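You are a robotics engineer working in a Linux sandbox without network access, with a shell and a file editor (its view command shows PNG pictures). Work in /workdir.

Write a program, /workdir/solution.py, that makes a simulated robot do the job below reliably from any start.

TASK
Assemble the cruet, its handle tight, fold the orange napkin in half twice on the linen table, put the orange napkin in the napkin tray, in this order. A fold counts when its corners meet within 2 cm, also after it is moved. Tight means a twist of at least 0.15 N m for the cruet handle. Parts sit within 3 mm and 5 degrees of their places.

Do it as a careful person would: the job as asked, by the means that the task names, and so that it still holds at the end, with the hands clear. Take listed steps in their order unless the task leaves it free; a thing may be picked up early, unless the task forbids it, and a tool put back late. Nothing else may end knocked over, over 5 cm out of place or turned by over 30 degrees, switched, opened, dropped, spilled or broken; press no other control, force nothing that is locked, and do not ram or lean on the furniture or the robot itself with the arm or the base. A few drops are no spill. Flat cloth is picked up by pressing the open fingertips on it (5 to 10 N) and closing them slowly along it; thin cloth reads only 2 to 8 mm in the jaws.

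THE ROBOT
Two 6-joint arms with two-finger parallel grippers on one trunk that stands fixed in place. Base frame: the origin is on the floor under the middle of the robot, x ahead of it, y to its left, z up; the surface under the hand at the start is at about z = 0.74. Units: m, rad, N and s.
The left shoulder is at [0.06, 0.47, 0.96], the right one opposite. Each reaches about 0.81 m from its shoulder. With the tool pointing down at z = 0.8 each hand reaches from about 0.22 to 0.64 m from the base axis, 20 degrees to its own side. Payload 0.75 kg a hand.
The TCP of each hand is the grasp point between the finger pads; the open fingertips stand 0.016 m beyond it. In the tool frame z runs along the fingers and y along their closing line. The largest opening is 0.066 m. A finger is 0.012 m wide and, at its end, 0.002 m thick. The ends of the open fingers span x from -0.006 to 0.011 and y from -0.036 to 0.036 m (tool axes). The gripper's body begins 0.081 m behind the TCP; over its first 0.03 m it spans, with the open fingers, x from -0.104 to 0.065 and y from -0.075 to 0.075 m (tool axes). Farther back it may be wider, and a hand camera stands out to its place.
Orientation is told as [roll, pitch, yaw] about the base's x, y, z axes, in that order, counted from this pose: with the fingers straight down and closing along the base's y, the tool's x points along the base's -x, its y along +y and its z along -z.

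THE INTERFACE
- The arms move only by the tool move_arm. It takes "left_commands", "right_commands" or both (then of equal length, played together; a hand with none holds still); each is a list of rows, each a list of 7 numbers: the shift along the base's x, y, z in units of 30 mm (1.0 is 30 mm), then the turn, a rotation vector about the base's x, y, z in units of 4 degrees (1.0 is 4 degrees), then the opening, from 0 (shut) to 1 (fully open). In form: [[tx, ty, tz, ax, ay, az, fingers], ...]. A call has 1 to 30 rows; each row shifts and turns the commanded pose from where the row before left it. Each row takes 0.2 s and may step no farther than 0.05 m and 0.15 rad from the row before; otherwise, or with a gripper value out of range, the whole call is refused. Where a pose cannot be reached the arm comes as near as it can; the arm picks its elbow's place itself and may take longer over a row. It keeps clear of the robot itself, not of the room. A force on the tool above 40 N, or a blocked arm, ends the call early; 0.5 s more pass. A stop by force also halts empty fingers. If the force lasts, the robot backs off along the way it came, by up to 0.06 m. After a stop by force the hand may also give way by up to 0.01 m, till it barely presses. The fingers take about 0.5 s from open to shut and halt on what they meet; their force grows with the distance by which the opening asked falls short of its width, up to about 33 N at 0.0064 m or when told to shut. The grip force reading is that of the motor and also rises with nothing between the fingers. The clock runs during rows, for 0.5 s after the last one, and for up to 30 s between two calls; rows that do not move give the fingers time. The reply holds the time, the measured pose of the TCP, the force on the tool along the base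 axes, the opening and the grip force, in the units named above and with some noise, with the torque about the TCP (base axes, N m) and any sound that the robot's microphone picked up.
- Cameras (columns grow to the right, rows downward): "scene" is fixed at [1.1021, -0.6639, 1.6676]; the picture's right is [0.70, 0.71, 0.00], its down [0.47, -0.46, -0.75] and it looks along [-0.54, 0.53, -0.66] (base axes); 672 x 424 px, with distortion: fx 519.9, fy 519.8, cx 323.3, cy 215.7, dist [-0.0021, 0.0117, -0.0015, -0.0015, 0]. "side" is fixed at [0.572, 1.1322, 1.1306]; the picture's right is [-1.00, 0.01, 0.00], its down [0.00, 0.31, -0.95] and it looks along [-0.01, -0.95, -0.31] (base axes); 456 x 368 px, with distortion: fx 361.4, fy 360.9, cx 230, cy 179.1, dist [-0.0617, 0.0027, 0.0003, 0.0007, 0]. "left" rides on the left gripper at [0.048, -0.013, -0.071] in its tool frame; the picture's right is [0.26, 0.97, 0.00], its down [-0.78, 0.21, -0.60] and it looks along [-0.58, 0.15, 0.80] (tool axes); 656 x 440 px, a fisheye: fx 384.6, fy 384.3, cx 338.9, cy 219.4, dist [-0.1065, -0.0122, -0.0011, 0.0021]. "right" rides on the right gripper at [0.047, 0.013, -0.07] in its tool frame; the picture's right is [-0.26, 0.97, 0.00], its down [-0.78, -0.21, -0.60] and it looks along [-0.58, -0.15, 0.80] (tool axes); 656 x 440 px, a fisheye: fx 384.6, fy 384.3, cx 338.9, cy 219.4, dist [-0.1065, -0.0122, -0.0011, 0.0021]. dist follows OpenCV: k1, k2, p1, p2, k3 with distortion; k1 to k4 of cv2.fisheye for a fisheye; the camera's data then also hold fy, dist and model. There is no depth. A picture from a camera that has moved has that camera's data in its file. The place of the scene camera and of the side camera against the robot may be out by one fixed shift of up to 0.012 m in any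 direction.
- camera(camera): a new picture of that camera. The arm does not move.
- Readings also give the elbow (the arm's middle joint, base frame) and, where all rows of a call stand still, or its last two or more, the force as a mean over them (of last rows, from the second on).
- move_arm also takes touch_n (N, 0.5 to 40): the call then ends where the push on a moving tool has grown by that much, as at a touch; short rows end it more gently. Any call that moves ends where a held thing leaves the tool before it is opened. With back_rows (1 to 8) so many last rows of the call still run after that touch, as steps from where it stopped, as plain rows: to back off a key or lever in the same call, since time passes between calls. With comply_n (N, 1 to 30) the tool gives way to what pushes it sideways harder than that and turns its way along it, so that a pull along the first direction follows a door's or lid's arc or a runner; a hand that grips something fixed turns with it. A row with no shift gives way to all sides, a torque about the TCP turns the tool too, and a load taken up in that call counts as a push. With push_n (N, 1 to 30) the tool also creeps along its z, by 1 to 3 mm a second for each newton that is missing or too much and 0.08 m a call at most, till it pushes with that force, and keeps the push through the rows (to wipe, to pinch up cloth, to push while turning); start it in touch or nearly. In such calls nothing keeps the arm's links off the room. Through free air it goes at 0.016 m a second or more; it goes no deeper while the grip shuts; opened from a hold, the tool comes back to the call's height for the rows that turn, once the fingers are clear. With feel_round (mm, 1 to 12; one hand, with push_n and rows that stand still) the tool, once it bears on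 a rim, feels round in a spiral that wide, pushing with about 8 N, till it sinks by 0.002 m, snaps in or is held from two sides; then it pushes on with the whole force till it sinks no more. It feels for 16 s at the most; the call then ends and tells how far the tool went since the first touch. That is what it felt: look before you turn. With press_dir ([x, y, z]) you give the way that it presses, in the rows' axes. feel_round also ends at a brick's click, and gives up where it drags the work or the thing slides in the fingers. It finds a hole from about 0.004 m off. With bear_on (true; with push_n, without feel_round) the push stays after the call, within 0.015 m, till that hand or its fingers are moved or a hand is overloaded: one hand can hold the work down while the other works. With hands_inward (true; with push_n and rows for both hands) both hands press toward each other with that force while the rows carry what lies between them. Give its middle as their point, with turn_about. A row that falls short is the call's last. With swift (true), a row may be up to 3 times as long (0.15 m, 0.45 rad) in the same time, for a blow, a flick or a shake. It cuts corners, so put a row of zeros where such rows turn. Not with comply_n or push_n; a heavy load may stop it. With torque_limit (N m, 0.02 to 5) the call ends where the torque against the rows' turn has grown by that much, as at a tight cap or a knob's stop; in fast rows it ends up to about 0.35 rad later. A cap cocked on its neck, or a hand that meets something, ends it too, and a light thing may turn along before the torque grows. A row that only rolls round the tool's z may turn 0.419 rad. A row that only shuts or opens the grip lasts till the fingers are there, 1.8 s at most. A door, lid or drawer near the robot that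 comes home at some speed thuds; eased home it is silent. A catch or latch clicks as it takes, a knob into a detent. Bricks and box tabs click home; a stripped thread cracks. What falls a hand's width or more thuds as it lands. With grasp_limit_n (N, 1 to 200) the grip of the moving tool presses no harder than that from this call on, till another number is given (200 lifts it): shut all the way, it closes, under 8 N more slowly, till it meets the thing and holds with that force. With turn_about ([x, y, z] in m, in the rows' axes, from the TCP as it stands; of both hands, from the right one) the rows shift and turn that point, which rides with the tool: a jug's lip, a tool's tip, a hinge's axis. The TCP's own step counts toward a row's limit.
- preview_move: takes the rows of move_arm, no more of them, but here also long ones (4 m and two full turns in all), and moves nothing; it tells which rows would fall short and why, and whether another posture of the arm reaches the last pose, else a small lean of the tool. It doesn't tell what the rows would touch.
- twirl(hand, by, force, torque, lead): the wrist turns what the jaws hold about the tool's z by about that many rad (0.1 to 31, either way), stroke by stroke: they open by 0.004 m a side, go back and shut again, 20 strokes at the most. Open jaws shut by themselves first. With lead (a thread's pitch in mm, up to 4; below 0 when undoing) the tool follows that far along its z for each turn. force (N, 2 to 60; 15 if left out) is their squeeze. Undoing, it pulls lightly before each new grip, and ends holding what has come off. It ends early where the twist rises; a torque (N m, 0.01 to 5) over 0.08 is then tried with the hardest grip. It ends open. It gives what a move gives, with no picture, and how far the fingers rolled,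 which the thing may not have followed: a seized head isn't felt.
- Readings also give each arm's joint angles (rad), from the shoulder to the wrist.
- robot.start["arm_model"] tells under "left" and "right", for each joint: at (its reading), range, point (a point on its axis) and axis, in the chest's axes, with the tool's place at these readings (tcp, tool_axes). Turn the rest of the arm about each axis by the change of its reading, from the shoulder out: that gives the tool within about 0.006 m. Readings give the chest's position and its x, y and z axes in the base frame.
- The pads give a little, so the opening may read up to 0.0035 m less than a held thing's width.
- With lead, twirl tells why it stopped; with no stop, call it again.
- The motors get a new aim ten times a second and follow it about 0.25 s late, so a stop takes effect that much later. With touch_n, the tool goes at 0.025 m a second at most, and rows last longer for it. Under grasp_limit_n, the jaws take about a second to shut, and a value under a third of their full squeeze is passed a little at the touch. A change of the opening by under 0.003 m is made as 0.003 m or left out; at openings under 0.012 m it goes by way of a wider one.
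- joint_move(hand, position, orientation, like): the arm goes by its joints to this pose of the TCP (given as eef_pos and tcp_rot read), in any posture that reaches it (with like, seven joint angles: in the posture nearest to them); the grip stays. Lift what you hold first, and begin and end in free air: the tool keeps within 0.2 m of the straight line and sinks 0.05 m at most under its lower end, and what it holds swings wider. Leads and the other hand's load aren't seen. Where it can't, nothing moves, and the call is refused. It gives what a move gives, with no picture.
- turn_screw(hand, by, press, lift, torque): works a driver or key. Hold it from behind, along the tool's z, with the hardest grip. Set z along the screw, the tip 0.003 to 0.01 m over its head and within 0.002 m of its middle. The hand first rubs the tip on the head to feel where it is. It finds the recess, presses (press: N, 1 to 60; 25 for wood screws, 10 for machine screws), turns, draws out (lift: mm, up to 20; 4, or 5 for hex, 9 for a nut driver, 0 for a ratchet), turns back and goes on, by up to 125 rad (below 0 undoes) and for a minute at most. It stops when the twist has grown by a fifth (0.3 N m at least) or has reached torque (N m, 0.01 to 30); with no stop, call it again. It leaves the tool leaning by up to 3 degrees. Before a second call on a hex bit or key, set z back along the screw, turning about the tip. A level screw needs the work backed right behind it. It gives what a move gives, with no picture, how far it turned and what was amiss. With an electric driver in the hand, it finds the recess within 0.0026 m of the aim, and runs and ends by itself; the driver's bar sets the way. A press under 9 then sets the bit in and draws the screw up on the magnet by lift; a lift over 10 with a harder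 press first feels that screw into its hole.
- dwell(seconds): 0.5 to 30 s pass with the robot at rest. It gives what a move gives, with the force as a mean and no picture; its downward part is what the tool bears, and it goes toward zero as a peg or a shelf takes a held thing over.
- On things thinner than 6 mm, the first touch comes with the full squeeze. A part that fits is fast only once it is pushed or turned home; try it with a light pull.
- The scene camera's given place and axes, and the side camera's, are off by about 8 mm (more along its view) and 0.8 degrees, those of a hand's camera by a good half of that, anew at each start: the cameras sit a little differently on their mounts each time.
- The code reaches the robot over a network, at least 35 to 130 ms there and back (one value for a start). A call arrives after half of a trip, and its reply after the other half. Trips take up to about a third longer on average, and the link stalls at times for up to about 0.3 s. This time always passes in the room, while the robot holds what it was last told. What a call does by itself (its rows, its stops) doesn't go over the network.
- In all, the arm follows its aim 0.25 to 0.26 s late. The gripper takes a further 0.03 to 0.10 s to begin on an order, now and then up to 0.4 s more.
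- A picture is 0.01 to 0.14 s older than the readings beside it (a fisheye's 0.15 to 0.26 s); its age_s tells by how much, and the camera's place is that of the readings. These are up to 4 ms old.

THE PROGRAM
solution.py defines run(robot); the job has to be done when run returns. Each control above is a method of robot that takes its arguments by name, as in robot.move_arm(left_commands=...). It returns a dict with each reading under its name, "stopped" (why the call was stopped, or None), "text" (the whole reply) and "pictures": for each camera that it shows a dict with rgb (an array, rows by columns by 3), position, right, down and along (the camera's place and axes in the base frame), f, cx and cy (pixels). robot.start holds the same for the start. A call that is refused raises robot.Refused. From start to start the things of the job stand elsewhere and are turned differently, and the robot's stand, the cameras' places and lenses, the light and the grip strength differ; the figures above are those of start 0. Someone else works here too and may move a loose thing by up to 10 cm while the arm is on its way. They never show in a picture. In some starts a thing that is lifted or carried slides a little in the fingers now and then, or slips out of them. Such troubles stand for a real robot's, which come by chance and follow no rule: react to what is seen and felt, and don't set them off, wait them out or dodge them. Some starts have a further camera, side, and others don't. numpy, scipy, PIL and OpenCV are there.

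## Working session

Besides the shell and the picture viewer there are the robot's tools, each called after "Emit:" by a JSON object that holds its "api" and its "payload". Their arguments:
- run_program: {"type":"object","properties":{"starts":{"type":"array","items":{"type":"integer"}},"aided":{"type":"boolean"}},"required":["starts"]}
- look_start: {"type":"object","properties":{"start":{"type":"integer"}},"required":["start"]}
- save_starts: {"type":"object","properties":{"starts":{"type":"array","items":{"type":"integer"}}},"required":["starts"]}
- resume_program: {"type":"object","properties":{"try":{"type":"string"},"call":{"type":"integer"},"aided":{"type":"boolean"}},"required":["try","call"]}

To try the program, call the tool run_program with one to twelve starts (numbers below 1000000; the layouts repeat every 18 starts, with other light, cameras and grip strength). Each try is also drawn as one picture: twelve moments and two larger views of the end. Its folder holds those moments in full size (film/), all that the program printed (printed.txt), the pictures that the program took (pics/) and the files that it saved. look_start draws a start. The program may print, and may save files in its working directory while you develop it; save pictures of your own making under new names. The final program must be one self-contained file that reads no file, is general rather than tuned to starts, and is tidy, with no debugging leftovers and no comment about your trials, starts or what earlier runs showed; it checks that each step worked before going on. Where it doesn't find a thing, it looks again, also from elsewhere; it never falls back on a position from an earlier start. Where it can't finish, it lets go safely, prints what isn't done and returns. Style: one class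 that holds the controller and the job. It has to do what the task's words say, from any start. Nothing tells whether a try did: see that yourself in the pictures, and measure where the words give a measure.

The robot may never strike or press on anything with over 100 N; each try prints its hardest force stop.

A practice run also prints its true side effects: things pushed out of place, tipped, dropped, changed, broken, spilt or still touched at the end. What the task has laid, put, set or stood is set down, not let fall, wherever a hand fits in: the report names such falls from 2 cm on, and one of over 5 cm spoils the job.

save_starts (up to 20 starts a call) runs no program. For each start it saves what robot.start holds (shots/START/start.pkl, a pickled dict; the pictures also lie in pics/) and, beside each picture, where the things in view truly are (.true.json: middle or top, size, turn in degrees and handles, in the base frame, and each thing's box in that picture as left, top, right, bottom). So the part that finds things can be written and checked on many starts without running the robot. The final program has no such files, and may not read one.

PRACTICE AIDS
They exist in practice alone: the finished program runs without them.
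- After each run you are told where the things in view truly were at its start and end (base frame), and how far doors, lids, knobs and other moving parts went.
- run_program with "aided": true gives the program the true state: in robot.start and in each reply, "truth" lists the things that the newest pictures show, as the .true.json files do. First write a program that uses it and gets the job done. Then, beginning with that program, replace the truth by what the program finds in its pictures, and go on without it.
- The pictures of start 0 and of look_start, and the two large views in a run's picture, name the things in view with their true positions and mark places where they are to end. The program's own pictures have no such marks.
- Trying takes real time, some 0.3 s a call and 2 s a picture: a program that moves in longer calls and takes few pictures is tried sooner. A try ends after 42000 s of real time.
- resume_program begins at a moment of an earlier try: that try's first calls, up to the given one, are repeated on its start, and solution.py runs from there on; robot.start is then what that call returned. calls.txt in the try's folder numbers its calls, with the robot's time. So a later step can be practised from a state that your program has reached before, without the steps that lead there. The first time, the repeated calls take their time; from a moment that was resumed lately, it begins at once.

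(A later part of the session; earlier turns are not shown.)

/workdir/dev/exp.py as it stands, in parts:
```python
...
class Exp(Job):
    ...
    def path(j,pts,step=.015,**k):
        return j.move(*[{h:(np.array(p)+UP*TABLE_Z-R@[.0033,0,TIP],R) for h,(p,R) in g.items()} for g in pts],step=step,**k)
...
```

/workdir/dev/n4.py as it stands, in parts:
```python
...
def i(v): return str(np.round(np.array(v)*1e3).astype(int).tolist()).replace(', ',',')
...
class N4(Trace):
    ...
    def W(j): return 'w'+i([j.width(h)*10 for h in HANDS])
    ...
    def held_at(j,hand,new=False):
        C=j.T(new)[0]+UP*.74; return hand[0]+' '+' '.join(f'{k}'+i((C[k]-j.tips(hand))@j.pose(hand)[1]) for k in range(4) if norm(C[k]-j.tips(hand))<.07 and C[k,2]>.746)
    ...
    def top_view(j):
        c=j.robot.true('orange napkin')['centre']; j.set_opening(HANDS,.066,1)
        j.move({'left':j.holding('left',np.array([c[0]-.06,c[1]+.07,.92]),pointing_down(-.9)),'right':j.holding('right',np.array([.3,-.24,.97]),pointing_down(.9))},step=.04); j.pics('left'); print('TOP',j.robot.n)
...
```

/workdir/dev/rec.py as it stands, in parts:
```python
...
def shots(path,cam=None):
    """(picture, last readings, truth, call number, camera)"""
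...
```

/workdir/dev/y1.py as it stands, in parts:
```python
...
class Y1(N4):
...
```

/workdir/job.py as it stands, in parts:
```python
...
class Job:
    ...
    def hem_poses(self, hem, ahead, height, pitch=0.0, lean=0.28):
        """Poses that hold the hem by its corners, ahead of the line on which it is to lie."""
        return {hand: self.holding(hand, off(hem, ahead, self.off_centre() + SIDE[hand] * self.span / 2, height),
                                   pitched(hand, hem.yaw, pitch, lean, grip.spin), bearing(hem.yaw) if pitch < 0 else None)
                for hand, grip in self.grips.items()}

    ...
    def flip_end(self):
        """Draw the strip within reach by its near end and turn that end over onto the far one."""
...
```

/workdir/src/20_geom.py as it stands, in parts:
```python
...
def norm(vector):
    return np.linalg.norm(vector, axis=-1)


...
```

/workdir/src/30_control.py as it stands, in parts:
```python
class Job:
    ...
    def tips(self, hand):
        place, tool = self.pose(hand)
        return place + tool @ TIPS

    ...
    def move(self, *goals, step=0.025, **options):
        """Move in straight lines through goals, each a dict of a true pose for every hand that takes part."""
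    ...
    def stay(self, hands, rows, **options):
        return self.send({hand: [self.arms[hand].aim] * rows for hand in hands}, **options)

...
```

```bash
cd /workdir && cat dev/rec.py | head -40; python3 - <<'E'
import sys; sys.path[:0]=['/workdir/dev']
from rec import *
for r in ('201_start50','201_start52','201_start41'):
    print(r,[(s['n'],int(s['read']['left_grasp_force']),int(s['read']['right_grasp_force'])) for s in shots('/workdir/runs/'+r) if s['cam']=='scene' and s['read']['left_grip_width']<.01])
E
cat > solution.py <<'E'
import sys; sys.path[:0]=['/workdir/dev']
from y1 import *
class Y2(Y1):
    def stretch(j,hem,length,*P):
        super().stretch(hem,length,*P)
        if length!=STRIP: return
        def show(l): print(l,f'span {j.span:.3f} real',i(norm(j.tips('left')-j.tips('right'))),j.held_at('right',True),j.W(),'g',j.reading['right_grasp_force'],j.reading['left_grasp_force'])
        show('taut'); j.stay(['right'],4,grasp_limit_n=2)
        j.span+=.03; j.move(j.hem_poses(hem,*P),step=.003,rest=2); show('slid')
        j.stay(['right'],4,grasp_limit_n=200); j.span=norm(j.tips('left')-j.tips('right')); j.move(j.hem_poses(hem,*P)); show('firm')
def run(robot):
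    j=Y2(robot,'201_start50/held2'); j.stage=1
    j.flip_end(); j.top_view()
E
```

```text
"""dev-only recorder around robot"""
import pickle, time, numpy as np
class Rec:
    def __init__(s,robot):
        s._r=robot; s.start=robot.start; s.Refused=robot.Refused; s.f=open('log.pkl','wb'); s.n=0
        s.truth=robot.start.get('truth'); s._d(('start',{},robot.start))
    def _d(s,x):
        pickle.dump(x,s.f); s.f.flush()
    def note(s,k,v=None): s._d(('note',{'k':k},v))
    def true(s,name):
        for t in s.truth or []:
            if t['name']==name and 'centre' in t: return t
    def __getattr__(s,name):
        fn=getattr(s._r,name)
        def call(**kw):
            r=fn(**kw); s.n+=1
            if r.get('truth'): s.truth=r['truth']
            q={k:v for k,v in r.items() if k!='arm_model'}; q['n']=s.n
            if q.get('pictures'):
                import cv2
                q['pictures']={c:dict(p,rgb=cv2.imencode('.png',p['rgb'])[1]) for c,p in q['pictures'].items()}
            s._d((name,kw,q)); return r
        return call
def load(path):
    import cv2,glob,os
    if isinstance(path,int): path=glob.glob(f'/workdir/runs/{path:03d}_*')[0]
    out=[]
    with open(os.path.join(path,'log.pkl'),'rb') as f:
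        while True:
            try: x=pickle.load(f)
            except Exception: break
            if x[0]!='note':
                for p in (x[2].get('pictures') or {}).values():
                    if p['rgb'].ndim<3: p['rgb']=cv2.imdecode(p['rgb'],1)
            out.append(x)
    return out
def shots(path,cam=None):
    """(picture, last readings, truth, call number, camera)"""
    last=None; out=[]
    for name,kw,r in load(path):
201_start50 [(66, 23, 0), (74, 24, 28), (87, 27, 27), (96, 27, 27), (98, 28, 27), (102, 28, 27), (106, 28, 27), (109, 28, 27), (135, 27, 0), (143, 27, 0), (145, 27, 0), (168, 7, 28), (175, 7, 27), (179, 7, 27), (183, 11, 28), (218, 17, 28), (219, 17, 28), (223, 17, 0), (224, 17, 0), (227, 28, 0)]
201_start52 [(69, 24, 0), (77, 25, 24), (88, 25, 25), (94, 24, 24), (96, 25, 25), (100, 24, 25), (104, 25, 25), (107, 25, 25), (134, 2, 0), (142, 22, 0), (144, 22, 0), (166, 25, 25), (170, 25, 24), (174, 25, 25), (178, 24, 24)]
201_start41 [(59, 20, 0), (69, 20, 32), (84, 32, 32), (92, 33, 32), (94, 32, 33), (98, 33, 33), (102, 32, 33), (105, 32, 33), (130, 3, 0), (138, 33, 0), (140, 32, 0), (161, 32, 32), (166, 32, 33), (170, 32, 33), (174, 32, 33), (208, 32, 32), (209, 32, 32), (213, 32, 0), (214, 32, 0), (217, 32, 0)]
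```

Emit:
{"api": "resume_program", "payload": {"try": "201_start50", "call": 168, "aided": true}}

```text
start 50: the program ran to its end; ended at 257 s after 28 calls; force stops 0; side effects: none; picture: runs/203_start50/film.png
truly, at the start (base frame, m): salt pot middle [0.355, -0.272, 0.775], turned -90.0 degrees; pepper pot middle [0.355, -0.342, 0.775], turned -90.0 degrees; oregano pot middle [0.433, -0.45, 0.775], turned -90.0 degrees; mustard pot middle [0.352, -0.418, 0.775], turned -90.0 degrees; cruet column middle [0.5, -0.45, 0.771], turned -90.0 degrees; cruet handle middle [0.55, -0.42, 0.764], turned -90.0 degrees; orange napkin middle [0.408, -0.038, 0.741], its own corners [[0.241, 0.151, 0.741], [0.223, -0.205, 0.741], [0.574, -0.222, 0.741], [0.592, 0.124, 0.741]], 98% lying open; linen table top [0.545, -0.02, 0.74], turned -90.0 degrees; napkin tray top [0.445, 0.32, 0.745], turned -90.0 degrees; cruet tray middle [0.445, -0.36, 0.746], turned -90.0 degrees; cruet stand middle [0.489, -0.324, 0.783], turned -90.0 degrees; napkin tray middle [0.445, 0.32, 0.755], turned -90.0 degrees
truly, at the end (base frame, m): salt pot middle [0.355, -0.272, 0.775], turned -90.0 degrees; pepper pot middle [0.355, -0.342, 0.775], turned -90.0 degrees; oregano pot middle [0.433, -0.45, 0.775], turned -90.0 degrees; mustard pot middle [0.352, -0.418, 0.775], turned -90.0 degrees; cruet column middle [0.5, -0.45, 0.771], turned -90.0 degrees; cruet handle middle [0.55, -0.42, 0.764], turned -90.0 degrees; orange napkin middle [0.426, -0.046, 0.743], its own corners [[0.496, -0.147, 0.743], [0.485, -0.143, 0.741], [0.489, -0.142, 0.741], [0.482, -0.153, 0.745]], 27% lying open; linen table top [0.545, -0.02, 0.74], turned -90.0 degrees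; napkin tray top [0.445, 0.32, 0.745], turned -90.0 degrees; cruet tray middle [0.445, -0.36, 0.746], turned -90.0 degrees; cruet stand middle [0.489, -0.324, 0.783], turned -90.0 degrees; napkin tray middle [0.445, 0.32, 0.755], turned -90.0 degrees
```

```bash
cd /workdir; cut -c1-190 runs/203*/out.txt
```

```text
SAVED held2 call 168
taut span 0.126 real 124 r 0[-9,0,-30] 3[13,-2,-27] w[22,21] g 28.0 8.2
slid span 0.156 real 140 r 0[-10,-1,-24] 3[9,2,-18] w[22,24] g 3.7 8.1
firm span 0.140 real 138 r 0[-10,0,-24] 3[8,2,-18] w[22,20] g 28.1 7.5
[184] fit 1.00 moved [19,-9] -42 true 1[-9,2] 2[-1,5]
[188] fit 1.10 moved [-11,12] 30 true 1[-8,2] 2[-1,5]
[190] drop w[34,22] r 0[-10,0,-22] 3[8,2,-17] at[-12,6,10] l  at[-14,142,7] [[6,5,2],[12,7,1]]
[193] ## fold2 span 0.140 3-2[-4,-12] 0-2[8,-3] 1-2[-4,-2] z [3,1,1,5] gap 15 top 31
SAVED fold2 call 193
TOP 196
```

```bash
cd /workdir && ls && wc -l src/* && cat src/70_napkin.py
```

```text
__pycache__
build.sh
dev
job.py
mont.py
pics
rep.sh
runs
shots
solution.py
src
start0
tmp
  164 src/10_head.py
  437 src/20_geom.py
  283 src/30_control.py
  151 src/40_see.py
   50 src/45_survey.py
  305 src/50_cruet.py
   43 src/60_napkin_see.py
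  346 src/70_napkin.py
   29 src/80_run.py
 1808 total

    # ---- Taking hold of cloth ----

    def press(self, hand, pose):
        """Go down from a pose until the fingertips press with about 7 N; returns the place that they are kept from."""
        self.settle(hand, pose, TIPS, 0.0015)
        level, depth = self.tips(hand)[2], 0.012
        for _ in range(4):
            self.lower(hand, depth, step=0.004)
            level -= depth
            depth = 0.0045 - (self.tips(hand)[2] - level)
            if depth < 0.0008:
                break
        return at_height(self.tips(hand), level)

    def outward(self, hand, place):
        return bearing(heading(place - self.arms[hand].true.points[0]))

    def shut(self, hand, poses, openings):
        """Shut the fingers slowly on the napkin while the hand goes through poses."""
        self.taken[hand] = poses[-1]
        if self.follow({hand: poses}, rest=5, openings=openings):
            self.set_opening([hand], 0, rows=6)

    def pinch(self, hand, poses, openings, give=0.0):
        """Press the fingertips down from the first pose and shut them slowly, along the others."""
        (place, tool), self.arms[hand].opening = poses[0], openings[0]
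        self.move({hand: (place + 0.06 * UP, tool)})
        self.check_unmoved([hand])
        self.move({hand: (place + 0.005 * UP, tool)}, step=0.02)
        shift = self.press(hand, poses[0]) - place - tool @ TIPS + give - 0.003 * self.outward(hand, place)
        self.shut(hand, [(place + shift, tool) for place, tool in poses], openings)
        self.check_hold([hand])

    def nip(self, hand, spot, yaw):
        """Pinch up a pleat that runs along yaw."""
        self.pinch(hand, [self.tips_at(hand, spot + 0.009 * UP, pointing_down(yaw))] * 7, np.linspace(0.044, 0, 7))

    def scoop(self, hand, spot, yaw, tilts):
        """Take up an edge on the left of yaw: one finger rests on a spot while the other sweeps the edge up to it."""
        openings = np.linspace(0.064, 0, 9)
        poses = [self.tips_at(hand, off(Record(origin=spot, yaw=yaw), 0, opening / 2, 0.01),
                              turn(-tilt * bearing(yaw)) @ pointing_down(yaw))
                 for opening, tilt in zip(openings, np.linspace(*tilts, 9))]
        self.pinch(hand, poses, openings, 0.003 * bearing(yaw - np.pi / 2))

    def spade_pose(self, hand, corner, style, ahead, aside, height=0.006, progress=1.0, swivel=0.0):
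        """The pose with one finger slanting above the other, the lower one's tip ahead and inboard of a corner."""
        side, (slant, roll) = SIDE[hand], [np.interp(progress, (0, 1), angles) for angles in (style.slants, style.rolls)]
        tool = pitched(hand, corner.yaw - side * (slant + swivel), style.pitch - swivel / 8, 0.0, style.spin - side * roll)
        tips = off(corner, ahead, -side * aside, height) + (style.opening / 2 + 0.002) * upper_side(tool)
        return tips - tool @ TIPS, tool

    def slip_under(self, hand, corner, style, entry):
        """Slip the lower finger under a raised edge, so far from its corner, and slide it to where it is to grip."""
        self.arms[hand].opening = style.opening
        goals = [{hand: self.spade_pose(hand, corner, style, *point)} for point in (
            (-0.02, entry - 0.008, 0.035, 0), (-0.022, entry, style.height, 0), (0.018, entry, style.height, 0),
            (0.018, max(entry - 0.04, style.grip[1]), 0.006, 0.67), style.grip)]
        self.move(*goals[:2])
        self.move(*goals[2:], step=0.01)

    def margin(self, hand, corner, style):
        """How far the cloth reaches outward from the lower finger; somewhat too far if its edge is out of sight."""
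        (ahead, aside), outward = style.grip, np.arange(0, 0.045, 0.001)
        line = np.array([[off(corner, ahead + 0.01, SIDE[hand] * (out - aside), 0.007) for out in outward]])
        votes = cloth_votes(self.look(hand), line)[0]
        return outward[votes > 0].max(initial=0 if (votes < 0).any() else aside + 0.012)

    def grip_corner(self, hand, corner, style):
        """Shift along the edge that lies on the lower finger until its corner is where it should be, and grip."""
        for _ in range(4):
            excess = self.margin(hand, corner, style) - style.grip[1]
            shift = excess if abs(excess) > 0.0055 else 0.0
            if shift:
                corner.origin = off(corner, 0, SIDE[hand] * shift)
                self.move({hand: self.spade_pose(hand, corner, style, *style.grip)}, step=0.005)
            if shift <= 0:
                break
        self.grips[hand] = Record(margin=style.grip[1] + excess - shift, spin=style.spin)
        self.shut_on_lower_finger(hand, corner, style)

    def shut_on_lower_finger(self, hand, corner, style):
        place, tool = self.spade_pose(hand, corner, style, *style.grip, swivel=style.swivel)
        if style.swivel:
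            self.move({hand: (place, tool)}, step=0.01)
        openings = np.linspace(style.opening, 0, 7)
        self.shut(hand, [(place + (opening - style.opening) / 2 * upper_side(tool), tool) for opening in openings], openings)

    def hover(self, hand, corner, style, height):
        spot = off(corner, 0, SIDE[hand] * (height - 0.05), height)
        self.move({hand: self.holding(hand, spot, pitched(hand, corner.yaw, 0.15, style.lean, style.spin))}, step=0.035)

    def find_corner(self, hand, corner, style):
        """The place of a corner, seen from close above."""
        side, self.arms[hand].opening = SIDE[hand], OPENING
        self.hover(hand, corner, style, 0.06)
        seen = fit_edges([self.look(hand)], corner, [(0.06, 0), (0, 0), (0, -0.04 * side)][::side], 0.05, 0.5)
        if not seen:
            raise Missed("a corner of the napkin is not where it should be")
        return seen.origin

    def take_corner(self, hand, corner, raised, style):
        """Grip a corner flat, by way of a point of its hem that the other hand has raised; returns the corner."""
        for closeness in (1.0, 0.85):
            place = self.find_corner(hand, corner, style)
            corner = Record(origin=place, yaw=heading(raised - place) + SIDE[hand] * np.pi / 2)
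            self.check_hold(set(HANDS) - {hand})
            self.slip_under(hand, corner, style, norm((raised - place)[:2]) - closeness * style.gap)
            self.grip_corner(hand, corner, style)
            if self.holds_cloth(hand):
                return corner
            self.lift_off([hand])
        raise Missed("a corner of the napkin could not be gripped")

    def holding(self, hand, spot, tool, way=None):
        """The pose with the fingertips at a spot, leaning that way, or from the shoulder, as far as it takes to reach."""
        axis = np.cross(self.outward(hand, spot) if way is None else way, UP)
        poses = [(spot - leaning @ TIPS, leaning) for leaning in (turn(lean * axis) @ tool for lean in np.arange(0, 1.1, 0.03))]
        return next((pose for pose in poses if self.reaches(hand, pose)), poses[-1])

    def holds_cloth(self, hand):
        return 0.0008 < self.width(hand) < 0.014

    def check_hold(self, hands):
        if not all(map(self.holds_cloth, hands)):
            raise Missed("the napkin is not in the fingers")

    def drop_flaps(self, poses, way, width):
        """Open the hands with the fingers on the cloth's side at rest, so that the held corners fall flat that way."""
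        openings = np.linspace(0, width, 5)
        paths = {}
        for hand, (place, tool) in poses.items():
            aside = at_height(tool[:, 1] * np.sign(tool[:, 1] @ way), abs(tool[2, 1]))
            paths[hand] = [self.holding(hand, place + tool @ TIPS + opening / 2 * aside, tool) for opening in openings]
        self.follow(paths, rest=3, openings=openings)
        self.lift_off(poses, 0.004 * way)

    def lift_off(self, hands, shift=0.0):
        self.move(*[{hand: self.holding(hand, self.tips(hand) + shift + rise * UP, self.pose(hand)[1]) for hand in hands}
                    for rise in (0.005, 0.08)], step=0.015)

    def let_go(self, hands):
        self.set_opening(hands, 0.06)
        self.lift_off(hands)

    def set_down(self):
        """Take what the hands hold of the napkin back to where they took it, let it go and draw the hands out."""
        poses = {hand: (place + 0.025 * UP, tool) for hand, (place, tool) in self.taken.items()
                 if self.arms[hand].opening == 0 and self.holds_cloth(hand)}
        for hand in set(HANDS) - set(poses):
            self.draw_out(hand)
        if poses:
            self.move(poses, step=0.015)
            self.set_opening(poses, 0.055)
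        for hand in poses:
            self.draw_out(hand)

    def draw_out(self, hand):
        self.lift_off([hand], -0.045 * at_height(self.pose(hand)[1][:, 2], 0))

    # ---- Folding the napkin ----

    def slide_napkin(self, hem):
        """Draw the open napkin by its leading half until its near hem lies where both hands can slip under it."""
        def at(hand, frame, height):
            spot = off(frame, 0.255 if shift[0] > -0.015 else 0.06, 0.135 * SIDE[hand], height)
            return self.tips_at(hand, spot, pointing_down(heading(self.outward(hand, spot))))

        shift, spin = OPEN_HEM.origin - hem.origin, OPEN_HEM.yaw - hem.yaw
        self.set_opening(HANDS, 0.015, rows=1)
        self.move({hand: at(hand, hem, 0.07) for hand in HANDS})
        self.check_unmoved(HANDS)
        self.move({hand: at(hand, hem, 0.02) for hand in HANDS})
        frames = [Record(origin=hem.origin + t * shift, yaw=hem.yaw + t * spin) for t in np.linspace(0, 1, 20)]
        levels = {hand: self.press(hand, at(hand, hem, 0.01))[2] - TABLE_Z for hand in HANDS}
        self.follow({hand: [at(hand, frame, levels[hand]) for frame in frames] for hand in HANDS}, push_n=4)
        self.lift_off(HANDS)

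    def take_hem(self, hem):
        """Take the near hem by its corners: each hand in turn raises it for the other."""
        self.nip("left", off(hem, 0.012), hem.yaw)
        tool = turn(-0.65 * bearing(hem.yaw)) @ pointing_down(hem.yaw - 0.25)
        self.move({"left": self.holding("left", off(hem, 0.02, 0, 0.06), tool)}, step=0.015)
        corner = Record(origin=off(hem, -0.015, -0.135), yaw=hem.yaw - 0.1)
        self.take_corner("right", corner, off(hem, 0.008), UNDER_PLEAT)
        self.let_go(["left"])
        corner = Record(origin=off(hem, -0.02, 0.13), yaw=hem.yaw + 0.1)
        self.hover("left", corner, UNDER_CORNER, 0.1)
        self.move({"right": self.holding("right", RAISED_CORNER, pitched("right", 0.3, -0.1, 0.3))})
        self.take_corner("left", corner, RAISED_CORNER - [0.022, 0, 0], UNDER_CORNER)

    def off_centre(self):
        """How far left of the held hem's middle the middle between the hands is."""
        return (self.grips["right"].margin - self.grips["left"].margin) / 2

    def hem_poses(self, hem, ahead, height, pitch=0.0, lean=0.28):
        """Poses that hold the hem by its corners, ahead of the line on which it is to lie."""
        return {hand: self.holding(hand, off(hem, ahead, self.off_centre() + SIDE[hand] * self.span / 2, height),
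                                   pitched(hand, hem.yaw, pitch, lean, grip.spin), bearing(hem.yaw) if pitch < 0 else None)
                for hand, grip in self.grips.items()}

    def lower_hem(self, hem, by_corners=True):
        """The hem that lies on the table under the hands, found by its corners or else by its line alone."""
        views = [self.look(camera) for camera in ("scene", *HANDS)]
        if by_corners:
            return fit_edges(views, hem, [(0.04, HALF), (0, HALF), (0, -HALF), (0.04, -HALF)], 0.03, 0.12) or hem
        line = fit_edges(views, hem, [(0, HALF - 0.02), (0, 0.02 - HALF)], 0.03, 0.08) or hem
        return Record(origin=off(hem, (line.origin - hem.origin) @ bearing(line.yaw)), yaw=line.yaw)

    def stretch(self, hem, length, *point):
        """Part the hands until the edge between them holds them back."""
        for self.span in length - sum(grip.margin for grip in self.grips.values()) + np.arange(-0.012, 0.05, 0.007):
            self.move(self.hem_poses(hem, *point), step=0.018, rest=2)
            lag = self.span - norm(self.tips("left") - self.tips("right"))
            if lag > 0.005:
                break
        self.span -= lag - 0.002
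        self.check_hold(HANDS)

    def hang(self):
        """Lift the napkin over the place where it is to lie."""
        self.stretch(OPEN_HEM, 2 * HALF, 0.05, 0.13)
        self.move(self.hem_poses(OPEN_HEM, 0.09, 0.35), self.hem_poses(FOLDED_HEM, -0.02, 0.35), step=0.02, rest=10)

    def lay_leg(self, hem, leg):
        """Lead the held hem along a leg that is aimed at the lower hem; returns the last poses."""
        aim = Record(origin=off(hem, *HEM_AIM), yaw=hem.yaw)
        path = [self.hem_poses(aim, *point) for point in leg]
        self.move(*path, step=0.012)
        self.check_hold(HANDS)
        return path[-1]

    def lay_folded(self):
        """Lay the lower half of the hanging napkin down and bring the upper half back, anew if that drags it along."""
        hem = Record(origin=off(FOLDED_HEM, 0.003, -0.008), yaw=FOLDED_HEM.yaw + 0.015)
        self.lay_leg(hem, LAYING_OUT)
        hem = self.lower_hem(hem, by_corners=False)
        for leg in (LAYING_BACK, LAYING_ANEW, LAYING_ANEW):
            self.lay_leg(hem, leg)
            before = self.lower_hem(hem)
            poses = self.lay_leg(before, LAYING_DOWN)
            limit = Record(origin=off(before, -0.014), yaw=before.yaw)
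            hem = self.lower_hem(limit)
            if all((off(hem, 0, left) - limit.origin) @ bearing(limit.yaw) > -0.001 for left in (-HALF, HALF)):
                break
        self.drop_flaps(poses, -bearing(before.yaw), 0.04)

    def take_pair(self, fold, pair):
        """The left hand scoops up the fold and raises the strip's end for the right to grip its two open corners."""
        fold.origin = self.find_corner("left", fold, UNDER_PAIR)
        self.scoop("left", off(fold, 0.017, -0.034), fold.yaw, next(self.bites))
        top, tool = off(fold, 0.023, -0.05, 0.058), turn(-0.8 * bearing(fold.yaw)) @ pointing_down(fold.yaw)
        self.move({"left": self.holding("left", top, tool)}, step=0.015)
        self.check_lifted("left", off(fold, 0.012, -0.04), off(fold, 0.012, -0.075))
        pair.origin = self.take_corner("right", pair, top - 0.02 * bearing(fold.yaw), UNDER_FOLD).origin

    def take_fold(self, fold, pair):
        """The left hand lets the fold go and grips its corner flat, by way of the hem that the right now raises."""
        tool = pitched("right", pair.yaw + UNDER_FOLD.slants[1] + UNDER_FOLD.swivel, 0.7, 0.0, -0.1)
        poses = {"left": self.holding("left", off(fold, 0.015, -0.055, 0.04), self.pose("left")[1])}
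        self.move({"right": self.holding("right", off(pair, *UNDER_FOLD.grip, 0.02), tool), **poses}, step=0.01)
        self.drop_flaps(poses, bearing(fold.yaw + np.pi / 2), 0.05)
        fold = Record(origin=off(fold, -0.015, -0.01), yaw=fold.yaw)
        self.hover("left", fold, UNDER_PAIR, 0.08)
        self.move({"right": self.holding("right", off(pair, 0.024, 0.046, 0.06), tool)}, step=0.01)
        self.check_lifted("right", off(pair, 0.025, 0.015), off(pair, 0.025, 0.045))
        self.take_corner("left", fold, off(pair, 0.004, 0.046), UNDER_PAIR)

    def far_end(self, end, radius):
        """The strip's end that lies on the table, found by its two free corners."""
        half = STRIP / 2
        views, pair = [self.look(camera) for camera in ("scene", *HANDS)], Record(origin=off(end, 0, -half), yaw=end.yaw)
        pair = fit_edges(views, pair, [(-0.08, 0), (0, 0), (0, 0.16)], radius, 4 * radius) or pair
        return Record(origin=off(pair, END_AIM[0], END_AIM[1] - self.span / 2), yaw=pair.yaw + 0.01)

    def flip_end(self):
        """Draw the strip within reach by its near end and turn that end over onto the far one."""
        end = FAR_END
        self.stretch(end, STRIP, -0.17, 0.09, 0.2, 0.42)
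        for leg, radius in zip(FLIPPING, (0.0, 0.07, 0.03)):
            self.check_hold(HANDS)
            end = self.far_end(end, radius) if radius else end
            self.move(*[self.hem_poses(end, *point, 0.42) for point in leg], step=0.012)
        self.drop_flaps(self.hem_poses(end, *FLIPPING[-1][-1], 0.42), bearing(end.yaw), 0.04)

    def near_hem(self):
        napkin = self.find_napkin(SPREAD)
        return Record(origin=napkin.corners[:2].mean(0), yaw=heading(napkin.corners[0] - napkin.corners[1]) - np.pi / 2)

    def first_fold(self):
        hem = self.near_hem()
        for slack in (0.015, 0.03):
            if norm(hem.origin - OPEN_HEM.origin) > slack or abs(hem.yaw - OPEN_HEM.yaw) > 3.5 * slack:
                self.slide_napkin(hem)
                hem = self.near_hem()
        self.take_hem(hem)
        self.hang()
        self.lay_folded()
        self.find_napkin(HALVED)

    def second_fold(self):
        strip = self.find_napkin(HALVED)
        fold, pair = [Record(origin=corner, yaw=strip.yaw) for corner in strip.corners[:2]]
        self.take_pair(fold, pair)
        self.take_fold(fold, pair)
        self.flip_end()
        self.find_napkin(QUARTERED)

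    # ---- Putting the napkin away ----

    def take_side(self, square):
        """Grip all layers flat at the middle of the first fold, which the right hand raises by the second."""
        spine = Record(origin=square.corners[0], yaw=square.yaw)
        side = Record(origin=off(spine, HALF), yaw=spine.yaw - np.pi / 2)
        self.scoop("right", off(spine, 0.045, -0.028), spine.yaw + np.pi / 2, (0.04, 0.08))
        self.move({"right": self.holding("right", off(spine, 0.04, -0.035, 0.055), pitched("right", spine.yaw, 0.55, 0.4))}, step=0.01)
        self.move({"left": self.spade_pose("left", side, UNDER_SIDE, -0.08, 0.06, 0.12)}, step=0.035)
        self.slip_under("left", side, UNDER_SIDE, 0.105)
        self.move({"right": self.holding("right", off(spine, 0.04, -0.035, 0.02), pitched("right", spine.yaw, 0.55, 0.4))}, step=0.01)
        self.shut_on_lower_finger("left", side, UNDER_SIDE)
        self.check_hold(["left"])
        self.drop_flaps({"right": self.pose("right")}, -bearing(spine.yaw), 0.05)
        self.move({"right": self.holding("right", off(spine, 0, -0.25, 0.22), pointing_down(0.9))}, step=0.04)
        return side

    def lay_in_tray(self, side, tray):
        """Draw the folded napkin over the tray's rim and lay it down on the floor of the tray."""
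        def at(spot, yaw, pitch):
            return {"left": self.holding("left", spot, pitched("left", yaw, pitch, 0.0, UNDER_SIDE.spin))}

        path = [at(off(tray, ahead, 0, height), tray.yaw - np.pi, pitch) for ahead, height, pitch in CARRYING]
        self.move(at(self.tips("left") + 0.03 * UP, side.yaw, 0.7), *path, step=0.012)
        self.drop_flaps(path[-1], bearing(tray.yaw), 0.03)

    def put_away(self):
        tray = self.find_tray()
        side = self.take_side(self.find_napkin(QUARTERED))
        again = square_rim([self.look("scene")], tray.origin)
        if again and again.merit > SURE and norm(again.origin - tray.origin) > 0.012:
            tray = again
        self.lay_in_tray(side, tray)
        inside = (self.find_napkin(QUARTERED).points - tray.origin) @ turn(UP * tray.yaw)[:, :2]
        if np.mean(np.abs(inside).max(1) < RIM / 2) < 0.95:
            raise Unfinished("the napkin is not within the tray's rim")
```

```bash
cd /workdir && cat src/60_napkin_see.py src/80_run.py
```

```text
    # ---- Seeing the napkin and its tray ----

    def stand_back(self, ahead=0.3, aside=0.24):
        self.move({hand: self.tips_at(hand, np.array([ahead, aside * SIDE[hand], TABLE_Z + 0.23]),
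                                      pointing_down(-0.9 * SIDE[hand])) for hand in HANDS}, step=0.04)
        for hand in HANDS:
            self.reset_aim(hand)

    def overviews(self):
        """Pictures of the table from all cameras, with the hands somewhere else each time."""
        for spot in ((0.3, 0.24), (0.26, 0.4), (0.4, 0.45)):
            self.stand_back(*spot)
            yield [self.look(camera) for camera in ("scene", *HANDS)]

    def find_napkin(self, shape):
        """The outline of the napkin, which has to lie flat in that shape."""
        for views in self.overviews():
            self.napkin = cloth_outline(views, shape.yaw)
            if self.napkin and np.abs(self.napkin.size - shape.size - 0.008).max() < 0.036:
                return self.napkin
        raise Unfinished(f"the napkin is not seen to lie {shape.name}")

    def check_unmoved(self, hands):
        """Before the fingers come down on the napkin, see that it still lies where it was found."""
        points = self.napkin.points[None, ::5]
        votes = sum(cloth_votes(view, points) / norm(points - view.place) for view in map(self.look, ("scene", *hands)))
        if np.mean(votes < 0) > 0.13:
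            raise Missed("the napkin has been moved")

    def check_lifted(self, hand, start, end):
        """See that no layer has stayed on the table along a line from which the napkin was raised."""
        if np.mean(cloth_votes(self.look(hand), np.linspace(start, end, 20)[None]) > 0) > 0.4:
            raise Missed("a layer of the napkin has stayed on the table")

    def find_tray(self):
        """The middle of the napkin tray's rim and the way across it that leads to the left."""
        for spot, yaw in (((0.45, 0.3), 0.0), ((0.45, 0.3), -1.57), ((0.45, 0.45), 0.0), ((0.6, 0.3), 0.0)):
            self.move({"left": viewpoint(at_height(spot, TABLE_Z), 0.25, yaw, 0.13)}, step=0.04)
            tray = square_rim([self.look("scene"), self.look("left")], at_height(spot, RIM_Z))
            if tray:
                return tray
        raise Unfinished("the napkin tray is not to be seen")

    # ---- The whole job ----

    def persist(self, step):
        """Do a step, beginning anew when the napkin was missed."""
        for attempts_left in (3, 2, 1, 0):
            try:
                return step()
            except Missed:
                if not attempts_left:
                    raise
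                self.set_down()

    def run(self):
        steps = [("looking round", self.survey), ("assembling the cruet", self.assemble_cruet),
                 ("the napkin's first fold", self.first_fold), ("its second fold", self.second_fold),
                 ("putting it in the napkin tray", self.put_away)]
        try:
            while steps:
                self.persist(steps[0][1])
                steps.pop(0)
            print("The cruet is assembled and the folded napkin lies in its tray.")
        except (Unfinished, self.robot.Refused) as trouble:
            print(f"Stopped because {trouble}. Not done: {', '.join(name for name, _ in steps)}.")
            self.set_down()
        self.stand_back()


def run(robot):
    Job(robot).run()
```

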